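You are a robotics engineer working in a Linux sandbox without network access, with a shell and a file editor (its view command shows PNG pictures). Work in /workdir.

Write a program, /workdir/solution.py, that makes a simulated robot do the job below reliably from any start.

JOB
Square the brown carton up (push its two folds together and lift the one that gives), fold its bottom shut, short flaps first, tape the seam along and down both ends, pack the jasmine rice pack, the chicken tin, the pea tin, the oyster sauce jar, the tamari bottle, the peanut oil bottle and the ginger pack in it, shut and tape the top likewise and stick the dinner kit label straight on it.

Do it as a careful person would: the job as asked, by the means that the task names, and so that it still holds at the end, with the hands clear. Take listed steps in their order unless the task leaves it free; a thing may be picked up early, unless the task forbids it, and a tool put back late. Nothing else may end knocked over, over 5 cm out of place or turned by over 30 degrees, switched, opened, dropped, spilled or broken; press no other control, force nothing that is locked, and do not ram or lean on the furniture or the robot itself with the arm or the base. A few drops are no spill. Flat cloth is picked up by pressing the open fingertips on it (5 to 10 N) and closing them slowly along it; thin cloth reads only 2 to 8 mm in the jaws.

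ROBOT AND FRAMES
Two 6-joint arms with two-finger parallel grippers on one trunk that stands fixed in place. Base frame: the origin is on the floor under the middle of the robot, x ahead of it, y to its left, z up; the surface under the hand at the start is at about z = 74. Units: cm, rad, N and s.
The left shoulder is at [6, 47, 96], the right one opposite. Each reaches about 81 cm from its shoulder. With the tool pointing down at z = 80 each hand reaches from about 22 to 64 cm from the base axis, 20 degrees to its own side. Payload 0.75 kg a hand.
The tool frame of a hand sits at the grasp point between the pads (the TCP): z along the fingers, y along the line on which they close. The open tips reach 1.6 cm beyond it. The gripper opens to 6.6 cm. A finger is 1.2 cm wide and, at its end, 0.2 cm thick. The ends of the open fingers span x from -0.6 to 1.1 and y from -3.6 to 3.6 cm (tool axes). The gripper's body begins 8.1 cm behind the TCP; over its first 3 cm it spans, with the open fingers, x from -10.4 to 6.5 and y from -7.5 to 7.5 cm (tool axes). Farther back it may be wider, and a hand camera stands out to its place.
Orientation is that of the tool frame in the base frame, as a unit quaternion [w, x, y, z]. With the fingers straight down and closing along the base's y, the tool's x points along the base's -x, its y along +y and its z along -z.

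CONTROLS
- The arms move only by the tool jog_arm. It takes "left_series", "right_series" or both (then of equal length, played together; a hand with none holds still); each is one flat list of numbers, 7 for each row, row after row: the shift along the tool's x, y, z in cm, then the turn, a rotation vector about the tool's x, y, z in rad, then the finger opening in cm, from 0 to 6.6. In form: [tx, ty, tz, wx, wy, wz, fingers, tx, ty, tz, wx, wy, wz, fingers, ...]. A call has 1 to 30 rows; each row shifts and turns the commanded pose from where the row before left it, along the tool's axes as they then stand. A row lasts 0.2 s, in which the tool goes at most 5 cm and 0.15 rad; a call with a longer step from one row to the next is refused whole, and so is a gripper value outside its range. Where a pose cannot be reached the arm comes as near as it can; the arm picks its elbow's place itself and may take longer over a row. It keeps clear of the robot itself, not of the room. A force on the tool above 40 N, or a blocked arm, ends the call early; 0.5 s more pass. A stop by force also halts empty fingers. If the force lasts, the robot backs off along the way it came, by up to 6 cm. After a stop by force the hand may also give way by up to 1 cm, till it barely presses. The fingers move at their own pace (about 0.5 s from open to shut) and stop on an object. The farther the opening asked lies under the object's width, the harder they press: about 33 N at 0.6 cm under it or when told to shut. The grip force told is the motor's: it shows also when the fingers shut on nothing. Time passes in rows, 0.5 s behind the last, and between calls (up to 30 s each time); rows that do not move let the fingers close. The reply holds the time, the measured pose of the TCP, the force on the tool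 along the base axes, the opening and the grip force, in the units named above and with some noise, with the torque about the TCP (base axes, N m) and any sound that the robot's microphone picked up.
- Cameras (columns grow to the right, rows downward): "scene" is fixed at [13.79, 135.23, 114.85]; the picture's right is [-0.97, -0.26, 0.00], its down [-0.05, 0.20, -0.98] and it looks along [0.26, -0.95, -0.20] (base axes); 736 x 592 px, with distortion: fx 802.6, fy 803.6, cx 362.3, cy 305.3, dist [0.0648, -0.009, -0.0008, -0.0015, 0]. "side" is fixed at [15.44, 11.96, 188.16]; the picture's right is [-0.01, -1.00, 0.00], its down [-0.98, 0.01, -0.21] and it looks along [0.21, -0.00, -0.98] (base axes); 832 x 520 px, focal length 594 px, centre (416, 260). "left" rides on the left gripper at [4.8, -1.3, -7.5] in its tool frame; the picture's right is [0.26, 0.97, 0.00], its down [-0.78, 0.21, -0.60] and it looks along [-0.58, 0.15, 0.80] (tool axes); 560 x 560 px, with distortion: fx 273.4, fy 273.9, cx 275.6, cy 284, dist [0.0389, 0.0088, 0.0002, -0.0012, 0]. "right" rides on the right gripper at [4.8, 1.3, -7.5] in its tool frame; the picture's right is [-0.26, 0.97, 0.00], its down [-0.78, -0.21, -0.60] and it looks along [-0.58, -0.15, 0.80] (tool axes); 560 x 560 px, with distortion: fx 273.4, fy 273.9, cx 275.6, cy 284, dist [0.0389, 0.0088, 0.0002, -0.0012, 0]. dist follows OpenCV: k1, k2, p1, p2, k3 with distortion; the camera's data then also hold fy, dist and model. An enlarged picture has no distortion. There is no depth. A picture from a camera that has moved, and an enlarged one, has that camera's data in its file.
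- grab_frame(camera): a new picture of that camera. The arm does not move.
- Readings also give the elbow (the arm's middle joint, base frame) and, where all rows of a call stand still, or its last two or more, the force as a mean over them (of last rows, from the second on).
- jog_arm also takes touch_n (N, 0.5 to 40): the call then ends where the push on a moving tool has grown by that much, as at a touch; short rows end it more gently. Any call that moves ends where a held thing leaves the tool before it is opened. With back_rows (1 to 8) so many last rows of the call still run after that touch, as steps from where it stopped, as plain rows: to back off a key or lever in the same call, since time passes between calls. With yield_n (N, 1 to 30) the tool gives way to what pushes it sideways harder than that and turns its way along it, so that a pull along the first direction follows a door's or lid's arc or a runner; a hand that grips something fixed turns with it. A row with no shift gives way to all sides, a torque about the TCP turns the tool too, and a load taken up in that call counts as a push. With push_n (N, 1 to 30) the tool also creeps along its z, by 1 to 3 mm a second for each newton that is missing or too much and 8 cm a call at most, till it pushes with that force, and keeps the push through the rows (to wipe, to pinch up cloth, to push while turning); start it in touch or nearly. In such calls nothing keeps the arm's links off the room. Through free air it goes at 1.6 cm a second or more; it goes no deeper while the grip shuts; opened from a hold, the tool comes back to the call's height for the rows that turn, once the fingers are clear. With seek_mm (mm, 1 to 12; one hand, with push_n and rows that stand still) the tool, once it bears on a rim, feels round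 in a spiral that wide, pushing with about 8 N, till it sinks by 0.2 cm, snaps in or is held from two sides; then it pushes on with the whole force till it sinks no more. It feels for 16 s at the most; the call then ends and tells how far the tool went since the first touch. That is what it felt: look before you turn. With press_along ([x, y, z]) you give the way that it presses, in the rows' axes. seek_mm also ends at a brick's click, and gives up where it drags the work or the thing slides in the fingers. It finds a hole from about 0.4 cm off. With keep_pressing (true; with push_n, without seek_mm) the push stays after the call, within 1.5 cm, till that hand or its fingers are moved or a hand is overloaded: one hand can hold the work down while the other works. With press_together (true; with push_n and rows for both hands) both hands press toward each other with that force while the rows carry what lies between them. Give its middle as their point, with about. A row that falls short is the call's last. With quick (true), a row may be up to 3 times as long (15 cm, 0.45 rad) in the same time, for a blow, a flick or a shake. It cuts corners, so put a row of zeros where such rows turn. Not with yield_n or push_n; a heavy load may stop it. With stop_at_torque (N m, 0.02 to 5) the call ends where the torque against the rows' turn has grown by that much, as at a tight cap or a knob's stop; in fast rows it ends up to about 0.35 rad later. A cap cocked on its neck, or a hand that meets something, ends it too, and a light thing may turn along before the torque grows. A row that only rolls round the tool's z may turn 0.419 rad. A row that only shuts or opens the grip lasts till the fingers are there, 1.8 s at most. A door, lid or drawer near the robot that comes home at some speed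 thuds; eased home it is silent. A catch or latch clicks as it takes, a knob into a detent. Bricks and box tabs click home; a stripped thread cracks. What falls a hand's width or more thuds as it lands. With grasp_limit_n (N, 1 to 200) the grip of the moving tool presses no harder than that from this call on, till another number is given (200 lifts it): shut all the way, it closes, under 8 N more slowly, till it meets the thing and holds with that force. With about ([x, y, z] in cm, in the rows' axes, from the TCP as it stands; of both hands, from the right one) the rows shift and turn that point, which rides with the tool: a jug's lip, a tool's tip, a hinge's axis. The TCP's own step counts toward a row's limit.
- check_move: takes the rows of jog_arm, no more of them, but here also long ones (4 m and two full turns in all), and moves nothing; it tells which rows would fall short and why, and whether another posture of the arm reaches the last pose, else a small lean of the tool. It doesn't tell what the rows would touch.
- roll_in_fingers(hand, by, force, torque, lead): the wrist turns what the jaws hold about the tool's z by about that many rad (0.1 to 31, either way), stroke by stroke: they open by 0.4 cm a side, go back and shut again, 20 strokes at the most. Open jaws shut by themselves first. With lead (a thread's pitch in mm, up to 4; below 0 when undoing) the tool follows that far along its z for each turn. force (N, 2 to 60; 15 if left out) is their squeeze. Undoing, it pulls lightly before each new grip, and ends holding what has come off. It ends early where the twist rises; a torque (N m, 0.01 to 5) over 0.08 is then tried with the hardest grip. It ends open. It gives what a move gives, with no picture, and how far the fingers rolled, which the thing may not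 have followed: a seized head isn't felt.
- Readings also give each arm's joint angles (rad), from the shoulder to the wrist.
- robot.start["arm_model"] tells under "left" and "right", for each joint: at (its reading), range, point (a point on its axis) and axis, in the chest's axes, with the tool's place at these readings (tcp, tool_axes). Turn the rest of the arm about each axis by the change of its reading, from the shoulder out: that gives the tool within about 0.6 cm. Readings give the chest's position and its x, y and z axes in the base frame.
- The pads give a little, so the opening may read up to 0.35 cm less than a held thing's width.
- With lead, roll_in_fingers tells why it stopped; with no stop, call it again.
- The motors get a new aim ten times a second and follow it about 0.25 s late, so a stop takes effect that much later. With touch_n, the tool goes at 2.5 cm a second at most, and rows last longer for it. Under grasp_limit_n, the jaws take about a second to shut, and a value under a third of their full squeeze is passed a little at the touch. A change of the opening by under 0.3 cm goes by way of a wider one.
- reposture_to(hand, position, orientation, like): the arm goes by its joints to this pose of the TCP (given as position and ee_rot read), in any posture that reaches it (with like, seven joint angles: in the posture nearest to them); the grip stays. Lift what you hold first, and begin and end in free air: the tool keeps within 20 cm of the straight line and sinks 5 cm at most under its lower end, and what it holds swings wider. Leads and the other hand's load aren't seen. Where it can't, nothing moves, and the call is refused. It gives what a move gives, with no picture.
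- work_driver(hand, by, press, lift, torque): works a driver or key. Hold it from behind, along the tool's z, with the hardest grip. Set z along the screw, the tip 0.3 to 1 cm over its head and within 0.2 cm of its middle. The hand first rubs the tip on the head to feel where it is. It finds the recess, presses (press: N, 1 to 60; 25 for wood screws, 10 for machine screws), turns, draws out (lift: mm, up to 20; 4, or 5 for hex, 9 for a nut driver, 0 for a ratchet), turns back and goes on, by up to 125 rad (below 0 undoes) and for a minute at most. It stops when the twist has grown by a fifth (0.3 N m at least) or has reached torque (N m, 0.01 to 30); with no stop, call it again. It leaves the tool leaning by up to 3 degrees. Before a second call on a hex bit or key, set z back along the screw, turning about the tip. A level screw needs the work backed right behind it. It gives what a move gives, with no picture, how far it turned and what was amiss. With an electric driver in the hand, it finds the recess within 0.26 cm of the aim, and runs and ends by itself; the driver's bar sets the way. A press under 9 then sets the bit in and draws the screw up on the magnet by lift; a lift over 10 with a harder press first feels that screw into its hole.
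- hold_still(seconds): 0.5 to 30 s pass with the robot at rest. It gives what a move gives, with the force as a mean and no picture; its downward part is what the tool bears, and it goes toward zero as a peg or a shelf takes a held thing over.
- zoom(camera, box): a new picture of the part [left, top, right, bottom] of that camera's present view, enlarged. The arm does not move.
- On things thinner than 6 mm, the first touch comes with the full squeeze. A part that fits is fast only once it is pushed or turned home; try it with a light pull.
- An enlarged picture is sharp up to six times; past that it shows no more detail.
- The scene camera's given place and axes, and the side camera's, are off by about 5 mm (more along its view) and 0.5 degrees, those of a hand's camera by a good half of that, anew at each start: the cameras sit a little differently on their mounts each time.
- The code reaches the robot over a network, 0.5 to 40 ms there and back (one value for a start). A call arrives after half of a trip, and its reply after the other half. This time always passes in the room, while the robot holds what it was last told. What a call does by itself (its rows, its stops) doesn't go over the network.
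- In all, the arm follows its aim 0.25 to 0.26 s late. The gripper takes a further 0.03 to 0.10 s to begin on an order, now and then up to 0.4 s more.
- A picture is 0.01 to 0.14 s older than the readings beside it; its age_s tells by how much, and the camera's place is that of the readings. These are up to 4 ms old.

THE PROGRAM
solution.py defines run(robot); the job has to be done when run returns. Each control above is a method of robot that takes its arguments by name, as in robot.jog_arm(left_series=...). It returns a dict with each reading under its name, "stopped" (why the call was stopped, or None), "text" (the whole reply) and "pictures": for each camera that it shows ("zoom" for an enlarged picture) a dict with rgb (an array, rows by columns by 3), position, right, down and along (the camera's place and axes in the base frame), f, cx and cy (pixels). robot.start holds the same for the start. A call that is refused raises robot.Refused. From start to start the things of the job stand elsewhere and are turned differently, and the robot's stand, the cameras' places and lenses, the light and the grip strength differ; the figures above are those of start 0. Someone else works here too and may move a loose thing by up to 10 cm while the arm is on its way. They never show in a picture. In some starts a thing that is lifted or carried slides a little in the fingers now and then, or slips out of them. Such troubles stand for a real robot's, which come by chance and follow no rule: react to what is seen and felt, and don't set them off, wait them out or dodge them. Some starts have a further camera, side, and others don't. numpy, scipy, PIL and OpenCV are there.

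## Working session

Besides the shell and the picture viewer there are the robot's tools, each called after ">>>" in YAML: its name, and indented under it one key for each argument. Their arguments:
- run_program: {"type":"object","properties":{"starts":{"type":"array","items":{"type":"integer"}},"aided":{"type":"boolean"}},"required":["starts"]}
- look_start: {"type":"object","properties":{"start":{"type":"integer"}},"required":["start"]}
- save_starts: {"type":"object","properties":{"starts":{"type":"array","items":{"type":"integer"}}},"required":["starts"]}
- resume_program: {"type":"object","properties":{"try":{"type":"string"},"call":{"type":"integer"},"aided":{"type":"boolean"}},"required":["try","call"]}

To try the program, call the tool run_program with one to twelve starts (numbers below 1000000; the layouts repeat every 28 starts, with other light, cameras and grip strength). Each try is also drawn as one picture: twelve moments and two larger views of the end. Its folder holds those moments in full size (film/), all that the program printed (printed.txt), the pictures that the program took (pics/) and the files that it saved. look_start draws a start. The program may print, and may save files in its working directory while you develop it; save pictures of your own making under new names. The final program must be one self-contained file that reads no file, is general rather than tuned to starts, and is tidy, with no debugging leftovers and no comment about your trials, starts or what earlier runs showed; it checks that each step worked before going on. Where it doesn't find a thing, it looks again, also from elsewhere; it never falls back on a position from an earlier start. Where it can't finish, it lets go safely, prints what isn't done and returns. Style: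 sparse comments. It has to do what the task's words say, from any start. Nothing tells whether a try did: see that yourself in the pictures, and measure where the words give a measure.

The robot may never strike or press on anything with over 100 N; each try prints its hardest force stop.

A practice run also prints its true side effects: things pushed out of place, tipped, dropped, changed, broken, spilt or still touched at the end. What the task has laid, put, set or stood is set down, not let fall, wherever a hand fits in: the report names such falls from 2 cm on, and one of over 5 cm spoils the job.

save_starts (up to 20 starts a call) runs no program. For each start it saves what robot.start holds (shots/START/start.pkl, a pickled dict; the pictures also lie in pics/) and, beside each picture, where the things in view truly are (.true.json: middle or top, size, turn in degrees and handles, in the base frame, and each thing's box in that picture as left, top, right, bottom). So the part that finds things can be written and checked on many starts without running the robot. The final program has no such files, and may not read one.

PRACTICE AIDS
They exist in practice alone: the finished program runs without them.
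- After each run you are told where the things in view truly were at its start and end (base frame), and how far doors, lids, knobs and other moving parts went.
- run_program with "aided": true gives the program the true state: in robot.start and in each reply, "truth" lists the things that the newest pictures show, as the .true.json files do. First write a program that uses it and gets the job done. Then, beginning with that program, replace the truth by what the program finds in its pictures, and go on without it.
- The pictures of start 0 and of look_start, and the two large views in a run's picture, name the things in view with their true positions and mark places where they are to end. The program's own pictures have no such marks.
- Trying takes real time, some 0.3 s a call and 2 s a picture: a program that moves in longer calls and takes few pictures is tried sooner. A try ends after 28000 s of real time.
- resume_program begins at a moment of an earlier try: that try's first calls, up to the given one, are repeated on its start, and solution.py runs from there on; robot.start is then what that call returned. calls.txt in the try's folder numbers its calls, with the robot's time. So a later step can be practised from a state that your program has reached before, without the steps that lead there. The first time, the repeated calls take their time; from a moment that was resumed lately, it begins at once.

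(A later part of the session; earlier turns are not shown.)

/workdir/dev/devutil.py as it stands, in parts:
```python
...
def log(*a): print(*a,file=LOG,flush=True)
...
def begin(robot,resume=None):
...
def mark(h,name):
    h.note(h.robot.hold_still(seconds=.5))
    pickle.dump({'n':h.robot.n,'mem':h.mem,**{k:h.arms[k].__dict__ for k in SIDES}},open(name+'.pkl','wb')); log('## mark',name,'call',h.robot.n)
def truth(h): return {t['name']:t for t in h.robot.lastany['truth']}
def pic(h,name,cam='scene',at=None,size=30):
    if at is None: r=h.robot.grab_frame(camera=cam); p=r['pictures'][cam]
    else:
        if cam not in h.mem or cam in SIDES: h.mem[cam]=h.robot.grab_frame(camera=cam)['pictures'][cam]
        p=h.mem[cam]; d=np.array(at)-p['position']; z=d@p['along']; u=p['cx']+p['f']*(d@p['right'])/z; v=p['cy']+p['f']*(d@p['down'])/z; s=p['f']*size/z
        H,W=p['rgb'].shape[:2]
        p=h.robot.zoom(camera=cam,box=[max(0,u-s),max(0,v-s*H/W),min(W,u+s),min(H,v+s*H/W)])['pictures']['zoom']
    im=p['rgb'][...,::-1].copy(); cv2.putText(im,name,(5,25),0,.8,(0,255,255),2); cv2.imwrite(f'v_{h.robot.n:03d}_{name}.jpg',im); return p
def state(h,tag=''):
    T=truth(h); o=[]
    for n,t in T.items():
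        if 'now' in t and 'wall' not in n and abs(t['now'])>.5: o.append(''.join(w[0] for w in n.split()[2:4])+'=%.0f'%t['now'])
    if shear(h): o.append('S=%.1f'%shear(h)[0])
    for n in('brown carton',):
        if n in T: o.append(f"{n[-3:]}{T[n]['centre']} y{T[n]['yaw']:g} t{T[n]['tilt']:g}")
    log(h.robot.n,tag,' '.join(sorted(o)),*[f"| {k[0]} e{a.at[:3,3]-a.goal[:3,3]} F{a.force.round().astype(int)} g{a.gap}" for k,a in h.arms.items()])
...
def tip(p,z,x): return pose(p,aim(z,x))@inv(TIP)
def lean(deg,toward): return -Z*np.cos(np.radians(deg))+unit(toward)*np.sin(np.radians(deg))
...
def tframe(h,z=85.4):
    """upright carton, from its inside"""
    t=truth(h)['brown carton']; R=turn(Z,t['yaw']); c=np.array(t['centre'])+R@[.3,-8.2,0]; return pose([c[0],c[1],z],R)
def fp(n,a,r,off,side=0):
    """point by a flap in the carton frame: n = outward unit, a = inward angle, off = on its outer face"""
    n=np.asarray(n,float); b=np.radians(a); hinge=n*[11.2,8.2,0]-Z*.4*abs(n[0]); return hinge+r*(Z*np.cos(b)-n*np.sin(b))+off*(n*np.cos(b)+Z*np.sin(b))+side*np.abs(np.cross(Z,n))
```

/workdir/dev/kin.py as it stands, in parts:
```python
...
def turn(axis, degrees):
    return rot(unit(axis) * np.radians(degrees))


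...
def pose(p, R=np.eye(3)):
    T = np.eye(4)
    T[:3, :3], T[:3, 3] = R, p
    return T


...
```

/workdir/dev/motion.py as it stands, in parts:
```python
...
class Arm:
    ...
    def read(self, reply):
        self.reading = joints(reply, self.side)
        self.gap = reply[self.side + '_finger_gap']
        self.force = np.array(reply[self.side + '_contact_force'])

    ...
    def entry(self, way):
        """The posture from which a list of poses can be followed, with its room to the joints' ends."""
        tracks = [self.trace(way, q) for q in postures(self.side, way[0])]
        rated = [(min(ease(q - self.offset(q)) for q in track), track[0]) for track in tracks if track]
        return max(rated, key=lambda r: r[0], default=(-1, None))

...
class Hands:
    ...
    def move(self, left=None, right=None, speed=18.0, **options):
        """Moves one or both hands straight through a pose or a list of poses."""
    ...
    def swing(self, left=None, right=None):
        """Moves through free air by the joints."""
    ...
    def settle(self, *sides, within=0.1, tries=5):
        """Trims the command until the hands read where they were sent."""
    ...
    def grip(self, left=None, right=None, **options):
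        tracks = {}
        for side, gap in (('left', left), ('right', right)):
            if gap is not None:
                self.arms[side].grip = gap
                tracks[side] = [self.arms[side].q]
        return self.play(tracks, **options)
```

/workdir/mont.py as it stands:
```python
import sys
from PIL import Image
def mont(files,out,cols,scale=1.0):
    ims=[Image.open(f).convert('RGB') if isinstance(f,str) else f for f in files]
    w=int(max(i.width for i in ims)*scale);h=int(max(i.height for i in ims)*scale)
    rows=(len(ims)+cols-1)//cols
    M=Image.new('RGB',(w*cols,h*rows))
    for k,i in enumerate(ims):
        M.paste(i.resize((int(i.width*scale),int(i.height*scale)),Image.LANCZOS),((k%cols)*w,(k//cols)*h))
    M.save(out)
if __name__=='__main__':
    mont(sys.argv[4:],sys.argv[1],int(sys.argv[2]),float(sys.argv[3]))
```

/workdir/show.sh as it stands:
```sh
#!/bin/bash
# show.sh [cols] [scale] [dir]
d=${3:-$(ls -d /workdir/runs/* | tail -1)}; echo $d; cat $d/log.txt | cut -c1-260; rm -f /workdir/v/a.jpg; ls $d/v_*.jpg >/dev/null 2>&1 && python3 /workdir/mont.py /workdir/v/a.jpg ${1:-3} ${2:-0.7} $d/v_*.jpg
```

```bash
cd /workdir; cat > solution.py <<'E'
import sys; sys.path.insert(0,'/workdir/dev')
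from devutil import *
L=[('jasmine rice pack',(31.3,38.6,-18),8.8,4,(-7,-2.1,0,8)),('chicken tin',(53.1,30.5,-35),6,5.4,(6.3,3.1,37,30)),('pea tin',(63.1,13.4,-30),7.4,5.4,(7,-3.4,-41,30)),('oyster sauce jar',(35.6,47.8,0),6.6,3.9,(1.6,-.6,2,17)),('tamari bottle',(61.1,44,0),9,2.2,(-7.3,3.8,5,15)),('peanut oil bottle',(52.9,22.9,-27),8,2.2,(-.9,-5,-80,30)),('ginger pack',(38.9,40.2,29),6,3,(-1.3,4.6,-89,0))]
def run(robot):
    h=begin(robot,'047_start26/spread'); K=tframe(h,74.65)
    for n,(x,y,a),H,w,(sx,sy,sa,t) in L:
        G=tip([0,0,H-1.9]+.8*np.sin(np.radians(t))*X,lean(t,X),-X); A=pose([x,y,74],turn(Z,a)); B=K@pose([sx,sy,.1],turn(Z,sa))
        h.left.grip=min(6.6,w+2); h.swing(pose([0,0,8])@A@G@pose([0,0,-4])); h.move(pose([0,0,2.6])@A@G); h.settle('left',within=.15); h.move(A@G,speed=6); h.grip(left=0); g=h.left.gap
        h.left.weight=1.2; h.move(pose([0,0,12])@A@G@pose([0,0,-4])); h.swing(K@pose([-5,2,16],turn(Z,sa))@G); h.move(pose([0,0,9.5])@B@G); h.settle('left',within=.15); h.move(B@G,speed=6); state(h,n); log(g,truth(h).get(n) if h.robot.n else 0,B[:3,3])
        h.left.weight=0; h.grip(left=min(6.6,h.left.gap+.8)); h.move(pose([0,0,7])@B@G,speed=10); h.move(K@pose([-5,2,16],turn(Z,sa))@G)
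    h.swing(pose([30,20,103],aim(-Z,-X))); state(h); mark(h,'packed'); pic(h,'a','side',[40,0,80],22)
E
python3 dev/dry.py | tail -5
```

```text
6.54 0 [40.2 -2.2 74.8]
6.54 0 [34.   5.5 74.8]
6.54 0 [36.1 -5.2 74.8]
6.54 0 [39.8  3.7 74.8]
dry ok
```

>>> resume_program:
  try: "047_start26"
  call: 199
  aided: true

```text
start 26: the program ran to its end; ended at 588 s after 143 calls; force stops 1, the hardest at 40 N; side effects: kit chicken was dropped, not set down; chicken tin was let fall 11 cm into its place; ginger pack was let fall 2 cm into its place; picture: runs/048_start26/film.png
truly, at the start (base frame, cm): brown carton middle [44.7, 8.0, 74.2], turned -90.0 degrees; jasmine rice pack middle [31.3, 38.6, 78.4], turned 162.0 degrees; brown carton inside top [39.7, 8.0, 82.3], turned -90.0 degrees; chicken tin middle [53.1, 30.5, 77.0], turned 168.0 degrees; pea tin middle [63.1, 13.4, 77.7], turned 106.0 degrees; oyster sauce jar middle [35.6, 47.8, 77.3], turned -118.0 degrees; tamari bottle middle [61.1, 44.0, 78.5], turned 158.0 degrees; peanut oil bottle middle [52.9, 22.9, 78.0], turned 94.0 degrees; ginger pack middle [38.9, 40.2, 77.0], turned 29.0 degrees; dinner kit label middle [66.7, -31.0, 81.5], turned -90.0 degrees; brown carton back bottom flap middle [35.1, -8.0, 75.1], turned to 0.0 degrees (shut 90.0, open 0.0); brown carton front bottom flap middle [35.1, 8.0, 74.2], turned to 0.0 degrees (shut 90.0, open 0.0); brown carton left bottom flap middle [35.5, 11.0, 74.8], turned to 0.0 degrees (shut 90.0, open 0.0); brown carton back wall middle [44.7, -8.0, 75.1], turned to 178.0 degrees (shut 90.0, open 0.0); brown carton left wall middle [44.7, 11.0, 74.8], turned to 2.0 degrees (shut 90.0, open 0.0); brown carton back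 top flap middle [54.3, -8.0, 75.1], turned to 0.0 degrees (shut 90.0, open 0.0)
truly, at the end (base frame, cm): brown carton middle [41.1, 6.9, 79.7], turned -35.0 degrees; jasmine rice pack middle [30.5, 2.6, 79.1], turned 152.0 degrees; brown carton inside top [36.5, 0.2, 74.8], turned -35.0 degrees; chicken tin middle [52.9, 5.0, 76.7], turned 110.0 degrees; pea tin middle [45.4, -1.4, 78.4], turned 59.0 degrees; oyster sauce jar middle [39.7, 4.7, 77.6], turned -147.0 degrees; tamari bottle middle [34.3, 8.1, 79.2], turned 137.0 degrees; peanut oil bottle middle [35.5, -4.2, 78.3], turned 15.0 degrees; ginger pack middle [39.0, 4.6, 83.9], turned -119.0 degrees; dinner kit label middle [66.7, -31.0, 81.5], turned -90.0 degrees; brown carton left top flap middle [24.3, 8.5, 86.2], turned to -72.2 degrees (shut 90.0, open 0.0); brown carton front top flap middle [43.3, 10.0, 86.8], turned to -68.3 degrees (shut 90.0, open 0.0); brown carton left wall middle [27.5, 6.4, 79.7], turned to 87.6 degrees (shut 90.0, open 0.0); brown carton back top flap middle [30.1, -10.0, 86.8], turned to -67.7 degrees (shut 90.0, open 0.0); red tape gun middle [47.4, -34.3, 76.9], turned 5.0 degrees; brown carton right top flap middle [49.0, -8.4, 86.7], turned to -64.5 degrees (shut 90.0, open 0.0)
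truly, parts that move: brown carton back bottom flap turns from 90 (shut) to 0 (open) degrees: 0 at the start, 0 to 90.1 on the way, 90 at the end; brown carton front bottom flap turns from 90 (shut) to 0 (open) degrees: 0 at the start, 0 to 90.2 on the way, 90 at the end; brown carton left bottom flap turns from 90 (shut) to 0 (open) degrees: 0 at the start, 0 to 89.9 on the way, 89.7 at the end; brown carton back wall turns from 90 (shut) to 0 (open) degrees: 178 at the start, 92.4 to 178 on the way, 92.4 at the end; brown carton left wall turns from 90 (shut) to 0 (open) degrees: 2 at the start, 2 to 87.6 on the way, 87.6 at the end; brown carton back top flap turns from 90 (shut) to 0 (open) degrees: 0 at the start, -115.8 to 0 on the way, -67.7 at the end; brown carton front top flap turns from 90 (shut) to 0 (open) degrees: 1.3 at the start, -115.6 to 1.3 on the way, -68.3 at the end; brown carton left top flap turns from 90 (shut) to 0 (open) degrees: -1.1 at the start, -122.3 to -1.1 on the way, -72.2 at the end
```

```bash
cd /workdir; ./show.sh 1 1
```

```text
/workdir/runs/048_start26
211 jasmine rice pack S=87.6 bb=90 bt=-69 lb=90 lt=-73 ton[41.9, 7.1, 79.7] y-24 t90 | l e[ 0.  -0.   0.1] F[ 1 -4  6] g3.96 | r e[-0.3 -0.1 -0.2] F[4 2 0] g6.58
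3.96 {'name': 'jasmine rice pack', 'centre': [31.3, 0.5, 79.2], 'size': [5.6, 4.0, 8.8], 'yaw': 156.0, 'tilt': 1, 'foot_top_z': [74.7, 83.6]} [31.6  0.4 74.8]
   !! call 232 stopped: stopped in row 8 (left hand): the force on the tool passed its limit at 40 N (the readings are from after the stop); the commanded pose is now the measured one
232 chicken tin S=87.6 bb=90 fb=90 ft=-106 rb=91 rt=-65 ton[39.4, 1.1, 79.7] y-26 t90 | l e[0. 0. 0.] F[-7 10  0] g5.33 | r e[-0.4 -0.2 -0.1] F[0 0 0] g6.58
5.29 {'name': 'chicken tin', 'centre': [47.5, -0.4, 88.2], 'size': [5.4, 5.4, 6.0], 'yaw': -142.0, 'tilt': 17, 'foot_top_z': [84.4, 91.9]} [45.9 -0.2 74.8]
253 pea tin S=87.6 fb=90 ft=-68 rb=91 rt=-65 ton[38.5, 1.7, 79.7] y-23 t90 | l e[-0.1 -0.5  1.7] F[-2 -1 11] g5.29 | r e[-0.3 -0.2 -0.1] F[0 0 0] g6.58
5.29 {'name': 'pea tin', 'centre': [43.9, -7.3, 80.1], 'size': [5.4, 5.4, 7.4], 'yaw': 71.0, 'tilt': 2, 'foot_top_z': [76.3, 83.9]} [43.9 -6.5 74.8]
273 oyster sauce jar S=87.6 bb=90 fb=90 ft=-68 rb=90 ton[39.3, 3.3, 79.7] y-22 t90 | l e[-0.2 -0.4  0.9] F[ 1 -3  1] g3.99 | r e[-0.3 -0.2 -0.1] F[0 0 1] g6.58
3.99 {'name': 'oyster sauce jar', 'centre': [39.4, -2.0, 78.4], 'size': [4.6, 4.6, 6.6], 'yaw': -141.0, 'tilt': 2, 'foot_top_z': [75.1, 81.8]} [40.1 -1.7 74.8]
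294 tamari bottle S=87.6 fb=90 ft=-68 lb=90 lt=-72 ton[41.0, 6.7, 79.7] y-35 t90 | l e[ 0.5 -0.3  0.9] F[ 3 -1 19] g2.38 | r e[-0.3 -0.2 -0.1] F[0 0 0] g6.58
2.19 {'name': 'tamari bottle', 'centre': [34.1, 6.6, 79.5], 'size': [4.0, 4.0, 9.0], 'yaw': 132.0, 'tilt': 13, 'foot_top_z': [74.5, 84.5]} [33.7  5.9 74.8]
315 peanut oil bottle S=87.6 bb=90 bt=-68 fb=90 rb=90 ton[41.0, 6.7, 79.7] y-35 t90 | l e[-0.2  0.2  0.6] F[ 3 -3  4] g2.2 | r e[-0.3 -0.2 -0.1] F[0 0 0] g6.58
2.2 {'name': 'peanut oil bottle', 'centre': [35.7, -4.6, 78.7], 'size': [3.6, 3.6, 8.0], 'yaw': 17.0, 'tilt': 1, 'foot_top_z': [74.7, 82.8]} [36.  -4.7 74.8]
336 ginger pack S=87.6 fb=90 ft=-68 rb=90 rt=-64 ton[41.1, 6.8, 79.7] y-35 t90 | l e[ 1.1 -0.8  5.3] F[-6  4 34] g2.97 | r e[-0.3 -0.2 -0.1] F[ 0 -1  0] g6.58
2.89 {'name': 'ginger pack', 'centre': [40.8, 3.7, 84.2], 'size': [4.4, 3.0, 6.0], 'yaw': -113.0, 'tilt': 2, 'foot_top_z': [81.1, 87.2]} [39.5  4.2 74.8]
   !! call 338 stopped: stopped in row 4 (left hand): the held thing left the tool; the commanded pose is now the measured one
340  S=87.6 bt=-68 ft=-68 lt=-72 rt=-64 ton[41.1, 6.9, 79.7] y-35 t90 | l e[ 0.1 -0.2 -1. ] F[ 6 -8  2] g3.77 | r e[-0.3 -0.1 -0.1] F[0 0 0] g6.58
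## mark packed call 341
```

View /workdir/v/a.jpg

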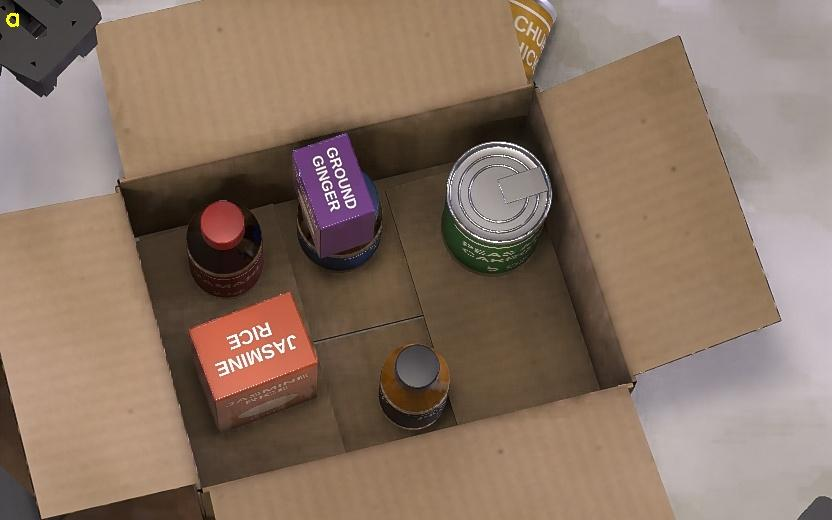

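```bash
cd /workdir; cat > solution.py <<'E'
import sys; sys.path.insert(0,'/workdir/dev')
from devutil import *
L=[('jasmine rice pack',(31.3,38.6,-18),8.8,4,(-7,-2.1,0,8)),('chicken tin',(53.1,30.5,-35),6,5.4,(6.3,3.1,37,30)),('pea tin',(63.1,13.4,-30),7.4,5.4,(7,-3.4,-41,30)),('oyster sauce jar',(35.6,47.8,0),6.6,3.9,(1.6,-.6,2,17)),('tamari bottle',(61.1,44,0),9,2.2,(-7.3,3.8,5,15)),('peanut oil bottle',(52.9,22.9,-27),8,2.2,(-.9,-5,-80,30)),('ginger pack',(38.9,40.2,29),6,3,(-1.3,4.6,-89,0))]
def run(robot):
    h=begin(robot,'047_start26/spread')
    for n,(x,y,a),H,w,(sx,sy,sa,t) in L:
        K=tframe(h,74.65)
        G=tip([0,0,H-1.9]+.8*np.sin(np.radians(t))*X,lean(t,X),-X); A=pose([x,y,74],turn(Z,a))
        h.left.grip=min(6.6,w+2); U=pose([0,0,15])@A@G@pose([0,0,-4]); h.move([U,pose([0,0,2.6])@A@G]); h.settle('left',within=.2,tries=2); e=h.left.lag; h.move(A@G,speed=6); h.grip(left=0); g=h.left.gap
        h.left.weight=1.2; h.move(U); h.move(K@pose([-4,2,18],turn(Z,sa))@G); K=tframe(h,74.65); B=K@pose([sx,sy,.1],turn(Z,sa)); h.move(pose([0,0,9.5])@B@G); e2=h.left.lag; h.move(B@G,speed=6); state(h,n); log(g,e,e2,truth(h).get(n) if h.robot.n else 0,B[:3,3])
        h.left.weight=0; h.grip(left=min(6.6,h.left.gap+.8)); h.move(pose([0,0,7])@B@G,speed=10); h.move(K@pose([-5,2,16],turn(Z,sa))@G)
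    h.swing(pose([30,20,103],aim(-Z,-X))); state(h); mark(h,'packed'); pic(h,'a','side',[40,0,80],22)
E
python3 dev/dry.py | tail -1
```

```text
dry ok
```

>>> resume_program:
  try: "047_start26"
  call: 199
  aided: true

```text
start 26: the program ran to its end; ended at 554 s after 87 calls; force stops 0; side effects: none; picture: runs/049_start26/film.png
truly, at the start (base frame, cm): brown carton middle [44.7, 8.0, 74.2], turned -90.0 degrees; jasmine rice pack middle [31.3, 38.6, 78.4], turned 162.0 degrees; brown carton inside top [39.7, 8.0, 82.3], turned -90.0 degrees; chicken tin middle [53.1, 30.5, 77.0], turned 168.0 degrees; pea tin middle [63.1, 13.4, 77.7], turned 106.0 degrees; oyster sauce jar middle [35.6, 47.8, 77.3], turned -118.0 degrees; tamari bottle middle [61.1, 44.0, 78.5], turned 158.0 degrees; peanut oil bottle middle [52.9, 22.9, 78.0], turned 94.0 degrees; ginger pack middle [38.9, 40.2, 77.0], turned 29.0 degrees; dinner kit label middle [66.7, -31.0, 81.5], turned -90.0 degrees; brown carton back bottom flap middle [35.1, -8.0, 75.1], turned to 0.0 degrees (shut 90.0, open 0.0); brown carton front bottom flap middle [35.1, 8.0, 74.2], turned to 0.0 degrees (shut 90.0, open 0.0); brown carton left bottom flap middle [35.5, 11.0, 74.8], turned to 0.0 degrees (shut 90.0, open 0.0); brown carton back wall middle [44.7, -8.0, 75.1], turned to 178.0 degrees (shut 90.0, open 0.0); brown carton left wall middle [44.7, 11.0, 74.8], turned to 2.0 degrees (shut 90.0, open 0.0); brown carton back top flap middle [54.3, -8.0, 75.1], turned to 0.0 degrees (shut 90.0, open 0.0)
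truly, at the end (base frame, cm): brown carton middle [41.9, 7.1, 79.7], turned -24.0 degrees; jasmine rice pack middle [30.8, 0.8, 79.1], turned 156.0 degrees; brown carton inside top [38.5, -0.4, 74.8], turned -24.0 degrees; chicken tin middle [46.0, 0.0, 77.7], turned -144.0 degrees; pea tin middle [44.0, -6.3, 78.4], turned 71.0 degrees; oyster sauce jar middle [39.8, -1.6, 77.8], turned -141.0 degrees; tamari bottle middle [33.3, 6.0, 79.2], turned 135.0 degrees; peanut oil bottle middle [35.9, -5.1, 78.3], turned 18.0 degrees; ginger pack middle [39.9, 4.6, 77.4], turned -113.0 degrees; dinner kit label middle [66.7, -31.0, 81.5], turned -90.0 degrees; brown carton left top flap middle [25.0, 5.5, 86.1], turned to -72.8 degrees (shut 90.0, open 0.0); brown carton front top flap middle [43.5, 10.5, 86.8], turned to -68.3 degrees (shut 90.0, open 0.0); brown carton back top flap middle [34.2, -11.5, 86.8], turned to -68.7 degrees (shut 90.0, open 0.0); brown carton left wall middle [28.6, 4.1, 79.7], turned to 87.6 degrees (shut 90.0, open 0.0); red tape gun middle [47.4, -34.3, 76.9], turned 5.0 degrees; brown carton back wall middle [35.7, -8.1, 79.7], turned to 92.4 degrees (shut 90.0, open 0.0)
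truly, parts that move: brown carton back bottom flap turns from 90 (shut) to 0 (open) degrees: 0 at the start, 0 to 90 on the way, 90 at the end; brown carton front bottom flap turns from 90 (shut) to 0 (open) degrees: 0 at the start, 0 to 90.2 on the way, 90.1 at the end; brown carton left bottom flap turns from 90 (shut) to 0 (open) degrees: 0 at the start, 0 to 89.9 on the way, 89.8 at the end; brown carton back wall turns from 90 (shut) to 0 (open) degrees: 178 at the start, 92.4 to 178 on the way, 92.4 at the end; brown carton left wall turns from 90 (shut) to 0 (open) degrees: 2 at the start, 2 to 87.6 on the way, 87.6 at the end; brown carton back top flap turns from 90 (shut) to 0 (open) degrees: 0 at the start, -68.7 to 0 on the way, -68.7 at the end; brown carton left top flap turns from 90 (shut) to 0 (open) degrees: -72.9 at the start, -72.9 to -72.8 on the way, -72.8 at the end; brown carton front top flap turns from 90 (shut) to 0 (open) degrees: -68.3 at the start, -68.3 to -68.3 on the way, -68.3 at the end
```

```bash
cd /workdir; ./show.sh 1 .7
```

```text
/workdir/runs/049_start26
208 jasmine rice pack S=87.6 bb=90 bt=-69 lb=90 lt=-73 ton[41.9, 7.1, 79.7] y-24 t90 | l e[-0.1 -0.   0.1] F[ 2 -3  1] g3.93 | r e[-0.3 -0.1 -0.2] F[ 4  2 -1] g6.58
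3.93 [-0.1  0.  -0.3] [-0.  -0.2  0.3] {'name': 'jasmine rice pack', 'centre': [31.2, 0.5, 79.3], 'size': [5.6, 4.0, 8.8], 'yaw': 156.0, 'tilt': 0, 'foot_top_z': [74.8, 83.7]} [31.6  0.4 74.8]
220 chicken tin S=87.6 bb=90 fb=90 ft=-68 rb=91 rt=-65 ton[41.9, 7.1, 79.7] y-24 t90 | l e[0.3 0.2 0. ] F[ 3 -4  2] g5.33 | r e[-0.4 -0.2 -0.1] F[2 2 0] g6.58
5.33 [-0.2 -0.  -0.3] [ 0.1 -0.1  0.3] {'name': 'chicken tin', 'centre': [46.1, -0.2, 78.0], 'size': [5.4, 5.4, 6.0], 'yaw': -144.0, 'tilt': 0, 'foot_top_z': [75.0, 81.0]} [45.9 -0.2 74.8]
232 pea tin S=87.6 bb=90 bt=-69 rb=90 rt=-65 ton[41.9, 7.1, 79.7] y-24 t90 | l e[ 0.3 -0.1  1. ] F[-2  2  6] g5.27 | r e[-0.4 -0.2 -0. ] F[2 1 0] g6.58
5.27 [ 0.1 -0.   0.1] [0.1 0.3 0.1] {'name': 'pea tin', 'centre': [44.0, -6.3, 78.4], 'size': [5.4, 5.4, 7.4], 'yaw': 71.0, 'tilt': 0, 'foot_top_z': [74.7, 82.1]} [43.9 -6.5 74.8]
244 oyster sauce jar S=87.6 bb=90 fb=90 lb=90 rb=90 ton[41.9, 7.1, 79.7] y-24 t90 | l e[0.3 0.1 0.1] F[ 2 -3  2] g4.08 | r e[-0.4 -0.2  0. ] F[1 1 0] g6.58
4.13 [-0.3  0.1 -0.4] [0.1 0.1 0.3] {'name': 'oyster sauce jar', 'centre': [40.0, -1.6, 78.1], 'size': [4.6, 4.6, 6.6], 'yaw': -140.0, 'tilt': 1, 'foot_top_z': [74.8, 81.5]} [40.1 -1.7 74.8]
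256 tamari bottle S=87.6 bb=90 fb=90 ft=-68 lb=90 lt=-73 ton[41.9, 7.1, 79.7] y-24 t90 | l e[ 0.  -0.2  0.3] F[ 2 -2  5] g2.33 | r e[-0.4 -0.2  0.1] F[0 0 0] g6.58
2.33 [ 0.   0.1 -0.2] [ 0.3  0.  -0.4] {'name': 'tamari bottle', 'centre': [33.3, 5.8, 79.2], 'size': [4.0, 4.0, 9.0], 'yaw': 139.0, 'tilt': 0, 'foot_top_z': [74.7, 83.7]} [33.7  5.9 74.8]
268 peanut oil bottle S=87.6 bb=90 bt=-69 lb=90 rb=90 ton[41.9, 7.1, 79.7] y-24 t90 | l e[-0.1 -0.2  0.1] F[ 2 -2  3] g2.19 | r e[-0.4 -0.2  0.2] F[0 0 0] g6.58
2.19 [-0.1  0.3 -0.6] [-0.1  0.   0.5] {'name': 'peanut oil bottle', 'centre': [35.9, -5.1, 78.7], 'size': [3.6, 3.6, 8.0], 'yaw': 18.0, 'tilt': 1, 'foot_top_z': [74.7, 82.8]} [36.  -4.7 74.8]
280 ginger pack S=87.6 bb=90 fb=90 ft=-68 lb=90 rb=90 ton[41.9, 7.1, 79.7] y-24 t90 | l e[0.2 0.1 0.2] F[ 2 -3  3] g2.85 | r e[-0.4 -0.2  0.2] F[0 0 0] g6.58
2.85 [-0.2  0.1 -0.3] [0.1 0.  0.1] {'name': 'ginger pack', 'centre': [39.9, 4.6, 78.0], 'size': [4.4, 3.0, 6.0], 'yaw': -113.0, 'tilt': 1, 'foot_top_z': [75.0, 81.1]} [39.5  4.2 74.8]
284  S=87.6 bt=-69 ft=-68 lt=-73 ton[41.9, 7.1, 79.7] y-24 t90 | l e[ 0.2 -0.2 -0.2] F[ 5 -6  4] g3.67 | r e[-0.4 -0.2  0.2] F[ 0  0 -1] g6.58
## mark packed call 285
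```

View /workdir/v/a.jpg

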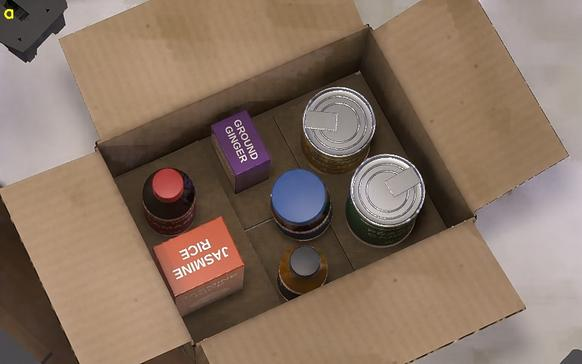

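```bash
cd /workdir; cat > solution.py <<'E'
import sys; sys.path.insert(0,'/workdir/dev')
from devutil import *
def run(robot):
    h=begin(robot,'049_start26/packed'); K=tframe(h); h.left.grip=h.right.grip=0
    def S(s,a,off,y=5,t=55,r=6): return K@tip(fp(-s*X,a,r,off,s*y),lean(t,-s*Y),-s*Y)
    def way(s): return [pose([0,0,9])@S(s,-70,3,12),S(s,-70,3,12),S(s,-70,3,7),S(s,-50,2.6,6),S(s,-25,1.8,5),S(s,0,1.2,4,50),S(s,25,.8,4,45),S(s,50,.5,4,40),S(s,75,.3,4,40),S(s,92,.2,4,40)]
    W=[way(1),way(-1)]; o=[h.arms[k].entry(w) for k,w in zip(SIDES,W)]; log(o)
    h.swing(o[0][1],o[1][1])
    for a,b in((1,3),(3,5),(5,7),(7,10)): h.move(W[0][a:b],W[1][a:b],speed=8); state(h,b)
    pic(h,'a','side',[40,0,85],25)
    def Wd(x,z): return K@tip([x,4,z],lean(35,-Y),-Y)
    h.move(Wd(-8,8)); state(h,'rest'); h.left.grip=6.6; h.move(Wd(-7.5,8)); 
    h.move([Wd(-7.5,6.5),Wd(-4,5.5),Wd(-1.5,2.5),Wd(-.8,1.2),Wd(0,.3),Wd(0,-1.6)],S(-1,100,.2,4,40,5.5),speed=6); state(h,'wedge')
    h.move(right=[S(-1,90,6,6,40),S(-1,90,9,16,40)]); state(h,'alone'); pic(h,'b','side',[40,0,85],25); mark(h,'wedge')
    def Lg(s,a,off,t,r=6): return K@tip(fp(s*Y,a,r,off,-3*s),lean(t,-s*Y),-s*Y)
    def way(s): return [pose([0,0,9])@Lg(s,-70,2,50,10),Lg(s,-70,2,55,10),Lg(s,-70,1.8,55,7.5),Lg(s,-50,1.3,55,6.7),Lg(s,-25,.8,50),Lg(s,0,.5,45),Lg(s,25,.5,40),Lg(s,50,.5,40),Lg(s,75,.3,40,5.5),Lg(s,90,-.4,40,5)]
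    w=way(-1); h.move(right=w[0]); h.move(right=w[1:5],speed=8); state(h); h.move(right=w[5:],speed=8); state(h,'right long'); pic(h,'c','side',[40,0,85],25)
    h.left.grip=0; w=way(1); h.move([Wd(0,7),w[0]]); state(h); h.move(w[1:5],speed=8); state(h); h.move(w[5:],speed=8); state(h,'left long'); pic(h,'d','side',[40,0,85],25); mark(h,'shut')
E
python3 dev/dry.py
```

```text
[(np.float64(0.6424319957075618), array([-0.4,  0.1,  2.2, -1.1,  1.2, -1. ])), (np.float64(0.6577162987301237), array([0.3, 0.3, 1.9, 1.3, 0.7, 1.3]))]
dry ok
```

>>> resume_program:
  try: "049_start26"
  call: 285
  aided: true

```text
start 26: the program ran to its end; ended at 587 s after 21 calls; force stops 0; side effects: kit carton back is still touched; kit carton left top is still touched; kit carton front top is still touched; picture: runs/050_start26/film.png
truly, at the start (base frame, cm): brown carton middle [44.7, 8.0, 74.2], turned -90.0 degrees; jasmine rice pack middle [31.3, 38.6, 78.4], turned 162.0 degrees; brown carton inside top [39.7, 8.0, 82.3], turned -90.0 degrees; chicken tin middle [53.1, 30.5, 77.0], turned 168.0 degrees; pea tin middle [63.1, 13.4, 77.7], turned 106.0 degrees; oyster sauce jar middle [35.6, 47.8, 77.3], turned -118.0 degrees; tamari bottle middle [61.1, 44.0, 78.5], turned 158.0 degrees; peanut oil bottle middle [52.9, 22.9, 78.0], turned 94.0 degrees; ginger pack middle [38.9, 40.2, 77.0], turned 29.0 degrees; dinner kit label middle [66.7, -31.0, 81.5], turned -90.0 degrees; brown carton back bottom flap middle [35.1, -8.0, 75.1], turned to 0.0 degrees (shut 90.0, open 0.0); brown carton front bottom flap middle [35.1, 8.0, 74.2], turned to 0.0 degrees (shut 90.0, open 0.0); brown carton left bottom flap middle [35.5, 11.0, 74.8], turned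 to 0.0 degrees (shut 90.0, open 0.0); brown carton back wall middle [44.7, -8.0, 75.1], turned to 178.0 degrees (shut 90.0, open 0.0); brown carton left wall middle [44.7, 11.0, 74.8], turned to 2.0 degrees (shut 90.0, open 0.0); brown carton back top flap middle [54.3, -8.0, 75.1], turned to 0.0 degrees (shut 90.0, open 0.0)
truly, at the end (base frame, cm): brown carton middle [40.2, 12.1, 79.7], turned -13.0 degrees; jasmine rice pack middle [30.5, 3.7, 79.1], turned 167.0 degrees; brown carton inside top [38.4, 4.1, 74.8], turned -13.0 degrees; chicken tin middle [45.6, 5.9, 77.7], turned -133.0 degrees; pea tin middle [44.8, -0.6, 78.4], turned 82.0 degrees; oyster sauce jar middle [39.8, 3.1, 77.8], turned -130.0 degrees; tamari bottle middle [32.0, 9.3, 79.2], turned 146.0 degrees; peanut oil bottle middle [36.6, -1.2, 78.3], turned 28.0 degrees; ginger pack middle [38.7, 9.2, 77.3], turned -102.0 degrees; dinner kit label middle [66.7, -31.0, 81.5], turned -90.0 degrees; brown carton back top flap middle [37.0, -5.2, 89.2], turned to -17.8 degrees (shut 90.0, open 0.0); brown carton back wall middle [37.3, -4.0, 79.7], turned to 92.4 degrees (shut 90.0, open 0.0); brown carton right top flap middle [46.2, 2.3, 86.9], turned to 60.0 degrees (shut 90.0, open 0.0); brown carton left top flap middle [30.0, 6.1, 88.3], turned to 33.5 degrees (shut 90.0, open 0.0); brown carton front top flap middle [41.1, 15.9, 86.4], turned to -73.5 degrees (shut 90.0, open 0.0); brown carton left wall middle [27.8, 6.5, 79.7], turned to 87.6 degrees (shut 90.0, open 0.0)
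truly, parts that move: brown carton back bottom flap turns from 90 (shut) to 0 (open) degrees: 0 at the start, 0 to 90 on the way, 90 at the end; brown carton front bottom flap turns from 90 (shut) to 0 (open) degrees: 0 at the start, 0 to 90.2 on the way, 90 at the end; brown carton left bottom flap turns from 90 (shut) to 0 (open) degrees: 0 at the start, 0 to 89.9 on the way, 89.8 at the end; brown carton back wall turns from 90 (shut) to 0 (open) degrees: 178 at the start, 92.4 to 178 on the way, 92.4 at the end; brown carton left wall turns from 90 (shut) to 0 (open) degrees: 2 at the start, 2 to 87.6 on the way, 87.6 at the end; brown carton back top flap turns from 90 (shut) to 0 (open) degrees: 0 at the start, -68.7 to 0 on the way, -17.8 at the end; brown carton left top flap turns from 90 (shut) to 0 (open) degrees: -72.9 at the start, -72.9 to 91.9 on the way, 33.5 at the end; brown carton front top flap turns from 90 (shut) to 0 (open) degrees: -68.3 at the start, -73.5 to -54.8 on the way, -73.5 at the end
```

```bash
cd /workdir; ./show.sh 2 .7
```

```text
/workdir/runs/050_start26
[(np.float64(0.662151001438803), array([-0.4,  0.1,  2.2, -1.1,  1.2, -0.9])), (np.float64(0.6450530838279447), array([0.3, 0.3, 1.9, 1.3, 0.7, 1.3]))]
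287 3 S=87.6 lb=90 lt=-73 rb=90 rt=-65 ton[41.8, 7.2, 79.7] y-24 t90 | l e[ 0.1  0.1 -0.3] F[-5  4  2] g0.0 | r e[ 0.1 -0.3 -0.1] F[-11  -8   5] g0.01
288 5 S=87.6 bt=-65 ft=-55 lt=-26 rt=-26 ton[40.6, 7.3, 79.7] y-16 t90 | l e[-0.3  0.2 -0.7] F[-1  3 -8] g0.0 | r e[ 0.1 -0.3 -1.1] F[11  2 -7] g0.01
289 7 S=87.6 bt=-65 ft=-55 lt=42 rt=34 ton[39.1, 7.5, 79.7] y-7 t90 | l e[-0.3  0.2 -0.6] F[-9  9  0] g0.0 | r e[ 0.5 -0.7 -0.7] F[11  0 -5] g0.01
290 10 S=87.6 bt=-65 ft=-56 lt=92 rt=90 ton[39.1, 7.5, 79.7] y-7 t90 | l e[-0.3 -0.1  0.2] F[-8  7  4] g0.0 | r e[ 0.2 -0.2  0.1] F[3 0 5] g0.01
292 rest S=87.6 bt=-65 ft=-56 lt=31 rt=92 ton[39.1, 7.5, 79.7] y-7 t90 | l e[-0.2  0.2 -0.7] F[-1  2 -4] g0.0 | r e[ 0.2 -0.2 -0.2] F[4 3 5] g0.01
294 wedge S=87.6 bt=-65 fb=90 ft=-58 rt=102 ton[39.1, 7.5, 79.7] y-7 t90 | l e[ 0.2 -0.   0.2] F[0 1 6] g6.57 | r e[-0.3 -0.  -0.2] F[-6 -4  5] g0.01
295 alone S=87.6 bt=-65 fb=90 ft=-58 lt=31 rt=102 ton[39.1, 7.4, 79.7] y-7 t90 | l e[ 0.3 -0.1  0.2] F[-1  1  6] g6.56 | r e[-0.1 -0.3 -0.3] F[ 7  6 -2] g0.01
## mark wedge call 297
299  S=87.6 bt=-28 fb=90 ft=-59 rt=103 ton[39.1, 7.4, 79.7] y-7 t90 | l e[ 0.2 -0.1  0.2] F[-1  0  7] g6.59 | r e[-0.  -0.2 -0.4] F[-1 -4 -5] g0.01
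300 right long S=87.6 bt=-12 fb=90 ft=-59 rt=109 ton[40.7, 11.5, 79.7] y-14 t90 | l e[ 2.   1.6 -0.1] F[ 8 13  9] g6.56 | r e[ 0.8 -1.3 -0.4] F[ -3 -18  12] g0.01
302  S=87.6 bb=90 bt=-18 ft=-55 rt=60 ton[40.2, 12.1, 79.7] y-13 t90 | l e[-0.4 -0.3 -0.6] F[10 -3 -1] g0.0 | r e[ 0.3 -0.8 -0.4] F[-3 -9  4] g0.01
303  S=87.6 bb=90 bt=-18 ft=-68 lt=31 rt=60 ton[40.2, 12.1, 79.7] y-13 t90 | l e[-0.1 -0.3 -0.6] F[-1  1 -5] g0.0 | r e[ 0.3 -0.8 -0.5] F[-3 -9  5] g0.01
304 left long S=87.6 bt=-18 ft=-73 lt=33 rt=60 ton[40.2, 12.1, 79.7] y-13 t90 | l e[0.3 0.  1. ] F[ 8 -2 13] g0.0 | r e[ 0.3 -0.7 -0.4] F[-2 -6  5] g0.01
## mark shut call 306
```

View /workdir/v/a.jpg

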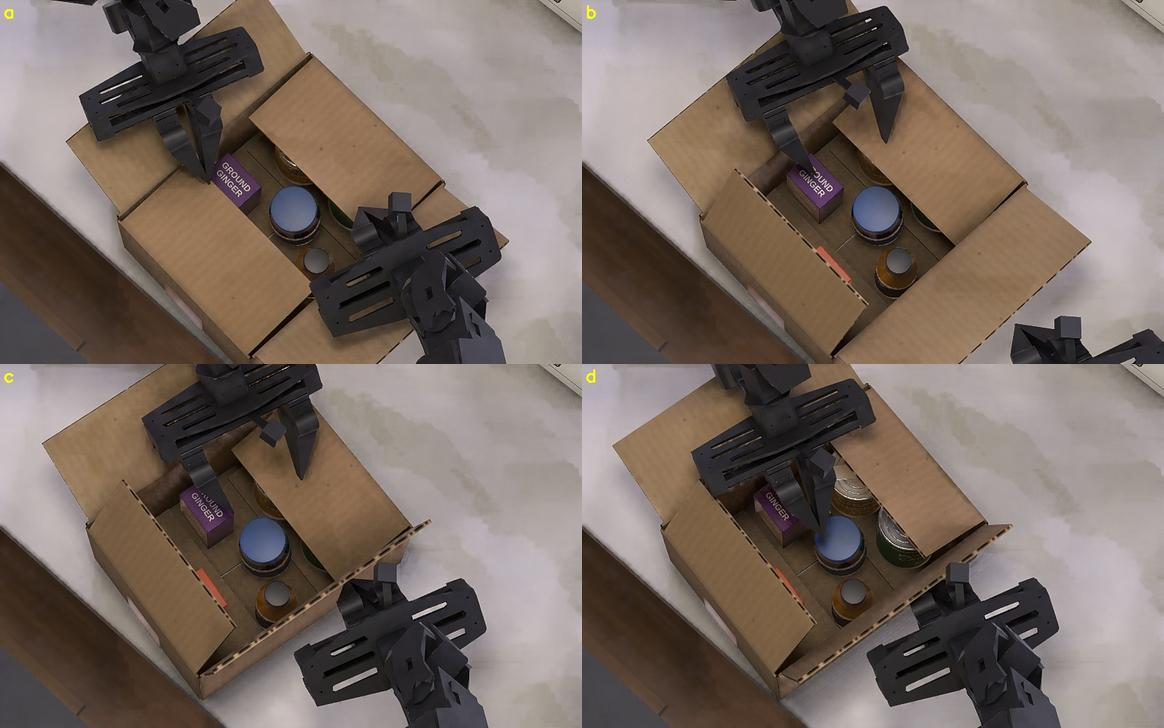

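```bash
cd /workdir; python3 - <<'E'
s=open('solution.py').read().split('\n')
s[4]="    def S(s,a,off,y=0,t=40,r=6,d=0): return K@tip(fp(-s*X,a,r,off,s*y),lean(t,-s*Y+s*d*X),-s*Y+s*d*X)"
s[5]="    def way(s): return [pose([0,0,9])@S(s,-70,1.8,r=9.5,d=.8),S(s,-70,1.8,r=9.5,d=.8),S(s,-70,1.6,r=7.8,d=.8),S(s,-50,1.5,r=7.3,d=.8),S(s,-25,1.1,r=6.7,d=.8),S(s,0,.7,r=6.3,d=.7),S(s,25,.6,d=.5),S(s,50,.5,d=.3),S(s,75,.3),S(s,92,.2)]"
s='\n'.join(s).replace("h.move(Wd(-8,8)); state(h,'rest');","h.move(Wd(-8,8)); state(h,'rest'); K=tframe(h);")
open('solution.py','w').write(s)
E
python3 dev/dry.py
```

```text
[(np.float64(0.3428612390119099), array([-1.2, -0.1,  2.2, -0.3,  0.4, -2.8])), (-1, None)]
dry ok
```

>>> resume_program:
  try: "049_start26"
  call: 285
  aided: true

```text
start 26: the program crashed; ended at 558 s after 1 calls; force stops 0; side effects: none; picture: runs/051_start26/film.png
truly, at the start (base frame, cm): brown carton middle [44.7, 8.0, 74.2], turned -90.0 degrees; jasmine rice pack middle [31.3, 38.6, 78.4], turned 162.0 degrees; brown carton inside top [39.7, 8.0, 82.3], turned -90.0 degrees; chicken tin middle [53.1, 30.5, 77.0], turned 168.0 degrees; pea tin middle [63.1, 13.4, 77.7], turned 106.0 degrees; oyster sauce jar middle [35.6, 47.8, 77.3], turned -118.0 degrees; tamari bottle middle [61.1, 44.0, 78.5], turned 158.0 degrees; peanut oil bottle middle [52.9, 22.9, 78.0], turned 94.0 degrees; ginger pack middle [38.9, 40.2, 77.0], turned 29.0 degrees; dinner kit label middle [66.7, -31.0, 81.5], turned -90.0 degrees; brown carton back bottom flap middle [35.1, -8.0, 75.1], turned to 0.0 degrees (shut 90.0, open 0.0); brown carton front bottom flap middle [35.1, 8.0, 74.2], turned to 0.0 degrees (shut 90.0, open 0.0); brown carton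 left bottom flap middle [35.5, 11.0, 74.8], turned to 0.0 degrees (shut 90.0, open 0.0); brown carton back wall middle [44.7, -8.0, 75.1], turned to 178.0 degrees (shut 90.0, open 0.0); brown carton left wall middle [44.7, 11.0, 74.8], turned to 2.0 degrees (shut 90.0, open 0.0); brown carton back top flap middle [54.3, -8.0, 75.1], turned to 0.0 degrees (shut 90.0, open 0.0)
truly, at the end (base frame, cm): brown carton middle [41.9, 7.1, 79.7], turned -24.0 degrees; jasmine rice pack middle [30.8, 0.8, 79.1], turned 156.0 degrees; brown carton inside top [38.5, -0.4, 74.8], turned -24.0 degrees; chicken tin middle [46.0, 0.0, 77.7], turned -144.0 degrees; pea tin middle [44.0, -6.3, 78.4], turned 71.0 degrees; oyster sauce jar middle [39.8, -1.6, 77.8], turned -141.0 degrees; tamari bottle middle [33.3, 6.0, 79.2], turned 135.0 degrees; peanut oil bottle middle [35.9, -5.1, 78.3], turned 18.0 degrees; ginger pack middle [39.9, 4.5, 77.4], turned -113.0 degrees; dinner kit label middle [66.7, -31.0, 81.5], turned -90.0 degrees; brown carton left top flap middle [25.0, 5.5, 86.1], turned to -72.8 degrees (shut 90.0, open 0.0); brown carton left wall middle [28.6, 4.1, 79.7], turned to 87.6 degrees (shut 90.0, open 0.0); brown carton back top flap middle [34.2, -11.5, 86.8], turned to -68.7 degrees (shut 90.0, open 0.0); brown carton front top flap middle [43.5, 10.5, 86.8], turned to -68.3 degrees (shut 90.0, open 0.0); brown carton left bottom flap middle [32.4, 2.6, 74.5], turned to 89.8 degrees (shut 90.0, open 0.0); brown carton back wall middle [35.7, -8.1, 79.7], turned to 92.4 degrees (shut 90.0, open 0.0)
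truly, parts that move: brown carton back bottom flap turns from 90 (shut) to 0 (open) degrees: 0 at the start, 0 to 0 on the way, 0 at the end; brown carton front bottom flap turns from 90 (shut) to 0 (open) degrees: 0 at the start, 0 to 0 on the way, 0 at the end; brown carton left bottom flap turns from 90 (shut) to 0 (open) degrees: 0 at the start, 0 to 89.8 on the way, 89.8 at the end; brown carton back wall turns from 90 (shut) to 0 (open) degrees: 178 at the start, 92.4 to 178 on the way, 92.4 at the end; brown carton left wall turns from 90 (shut) to 0 (open) degrees: 2 at the start, 2 to 87.6 on the way, 87.6 at the end; brown carton back top flap turns from 90 (shut) to 0 (open) degrees: 0 at the start, -68.7 to 0 on the way, -68.7 at the end; brown carton left top flap turns from 90 (shut) to 0 (open) degrees: -72.8 at the start, -72.8 to -72.8 on the way, -72.8 at the end; brown carton front top flap turns from 90 (shut) to 0 (open) degrees: -68.3 at the start, -68.3 to -68.3 on the way, -68.3 at the end
Traceback (most recent call last):
  File "solution.py", line 9, in run
    for a,b in((1,3),(3,5),(5,7),(7,10)): h.move(W[0][a:b],W[1][a:b],speed=8); state(h,b)
                                          ~~~~~~^^^^^^^^^^^^^^^^^^^^^^^^^^^^^
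  File "/workdir/dev/motion.py", line 143, in move
    q = self.arms[side].solve(blend(way[k], way[k + 1], s - k), q)
  File "/workdir/dev/motion.py", line 62, in solve
    raise Trouble(f'the {self.side} hand cannot reach {T[:3, 3].round()}')
motion.Trouble: the right hand cannot reach [ 58. -10.  88.]
```

```bash
cd /workdir; ./show.sh 2 .7
```

```text
/workdir/runs/051_start26
[(np.float64(0.26481949104455316), array([-1.2, -0.2,  2.2, -0.2,  0.4, -2.8])), (-1, None)]
```

View /workdir/v/a.jpg

```text
The path /workdir/v/a.jpg does not exist. Please provide a valid path.
```

```bash
cd /workdir; sed -i 's/d=\.8/d=.45/g; s/d=\.7/d=.45/g; s/d=\.5)/d=.4)/; s/\[pose(\[0,0,9\])@S/[pose([0,0,5])@S/' solution.py; python3 dev/dry.py
```

```text
[(np.float64(0.609972230353797), array([-1.1, -0. ,  2.2, -0.9,  0.4, -1.9])), (np.float64(0.3172411421071285), array([0.4, 0.9, 0.8, 0.7, 1.2, 1.8]))]
dry ok
```

>>> resume_program:
  try: "049_start26"
  call: 285
  aided: true

```text
start 26: the program ran to its end; ended at 586 s after 21 calls; force stops 0; side effects: kit carton back top is still touched; kit carton front top is still touched; picture: runs/052_start26/film.png
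truly, at the start (base frame, cm): brown carton middle [44.7, 8.0, 74.2], turned -90.0 degrees; jasmine rice pack middle [31.3, 38.6, 78.4], turned 162.0 degrees; brown carton inside top [39.7, 8.0, 82.3], turned -90.0 degrees; chicken tin middle [53.1, 30.5, 77.0], turned 168.0 degrees; pea tin middle [63.1, 13.4, 77.7], turned 106.0 degrees; oyster sauce jar middle [35.6, 47.8, 77.3], turned -118.0 degrees; tamari bottle middle [61.1, 44.0, 78.5], turned 158.0 degrees; peanut oil bottle middle [52.9, 22.9, 78.0], turned 94.0 degrees; ginger pack middle [38.9, 40.2, 77.0], turned 29.0 degrees; dinner kit label middle [66.7, -31.0, 81.5], turned -90.0 degrees; brown carton back bottom flap middle [35.1, -8.0, 75.1], turned to 0.0 degrees (shut 90.0, open 0.0); brown carton front bottom flap middle [35.1, 8.0, 74.2], turned to 0.0 degrees (shut 90.0, open 0.0); brown carton left bottom flap middle [35.5, 11.0, 74.8], turned to 0.0 degrees (shut 90.0, open 0.0); brown carton back wall middle [44.7, -8.0, 75.1], turned to 178.0 degrees (shut 90.0, open 0.0); brown carton left wall middle [44.7, 11.0, 74.8], turned to 2.0 degrees (shut 90.0, open 0.0); brown carton back top flap middle [54.3, -8.0, 75.1], turned to 0.0 degrees (shut 90.0, open 0.0)
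truly, at the end (base frame, cm): brown carton middle [42.0, 7.1, 79.7], turned -23.0 degrees; jasmine rice pack middle [31.1, 0.5, 79.1], turned 158.0 degrees; brown carton inside top [38.8, -0.4, 74.8], turned -23.0 degrees; chicken tin middle [46.3, 0.2, 77.7], turned -142.0 degrees; pea tin middle [44.5, -6.2, 78.4], turned 73.0 degrees; oyster sauce jar middle [40.2, -1.6, 77.8], turned -140.0 degrees; tamari bottle middle [33.4, 5.8, 79.2], turned 136.0 degrees; peanut oil bottle middle [36.4, -5.3, 78.3], turned 20.0 degrees; ginger pack middle [40.0, 4.5, 77.3], turned -111.0 degrees; dinner kit label middle [66.7, -31.0, 81.5], turned -90.0 degrees; brown carton back top flap middle [37.9, -4.5, 85.3], turned to 90.1 degrees (shut 90.0, open 0.0); brown carton front top flap middle [40.4, 3.3, 85.3], turned to 90.1 degrees (shut 90.0, open 0.0); brown carton left top flap middle [32.6, 2.3, 84.9], turned to 89.8 degrees (shut 90.0, open 0.0); brown carton right top flap middle [45.7, -3.4, 84.9], turned to 89.8 degrees (shut 90.0, open 0.0); brown carton back wall middle [36.3, -8.3, 79.7], turned to 92.4 degrees (shut 90.0, open 0.0); brown carton left wall middle [28.8, 3.7, 79.7], turned to 87.6 degrees (shut 90.0, open 0.0)
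truly, parts that move: brown carton back bottom flap turns from 90 (shut) to 0 (open) degrees: 0 at the start, 0 to 0 on the way, 0 at the end; brown carton front bottom flap turns from 90 (shut) to 0 (open) degrees: 0 at the start, 0 to 90 on the way, 90 at the end; brown carton left bottom flap turns from 90 (shut) to 0 (open) degrees: 0 at the start, 0 to 89.8 on the way, 89.8 at the end; brown carton back wall turns from 90 (shut) to 0 (open) degrees: 178 at the start, 92.4 to 178 on the way, 92.4 at the end; brown carton left wall turns from 90 (shut) to 0 (open) degrees: 2 at the start, 2 to 87.6 on the way, 87.6 at the end; brown carton back top flap turns from 90 (shut) to 0 (open) degrees: 0 at the start, -77.1 to 90.1 on the way, 90.1 at the end; brown carton left top flap turns from 90 (shut) to 0 (open) degrees: -72.8 at the start, -73.4 to 99.1 on the way, 89.8 at the end; brown carton front top flap turns from 90 (shut) to 0 (open) degrees: -68.3 at the start, -78.5 to 90.1 on the way, 90.1 at the end
```

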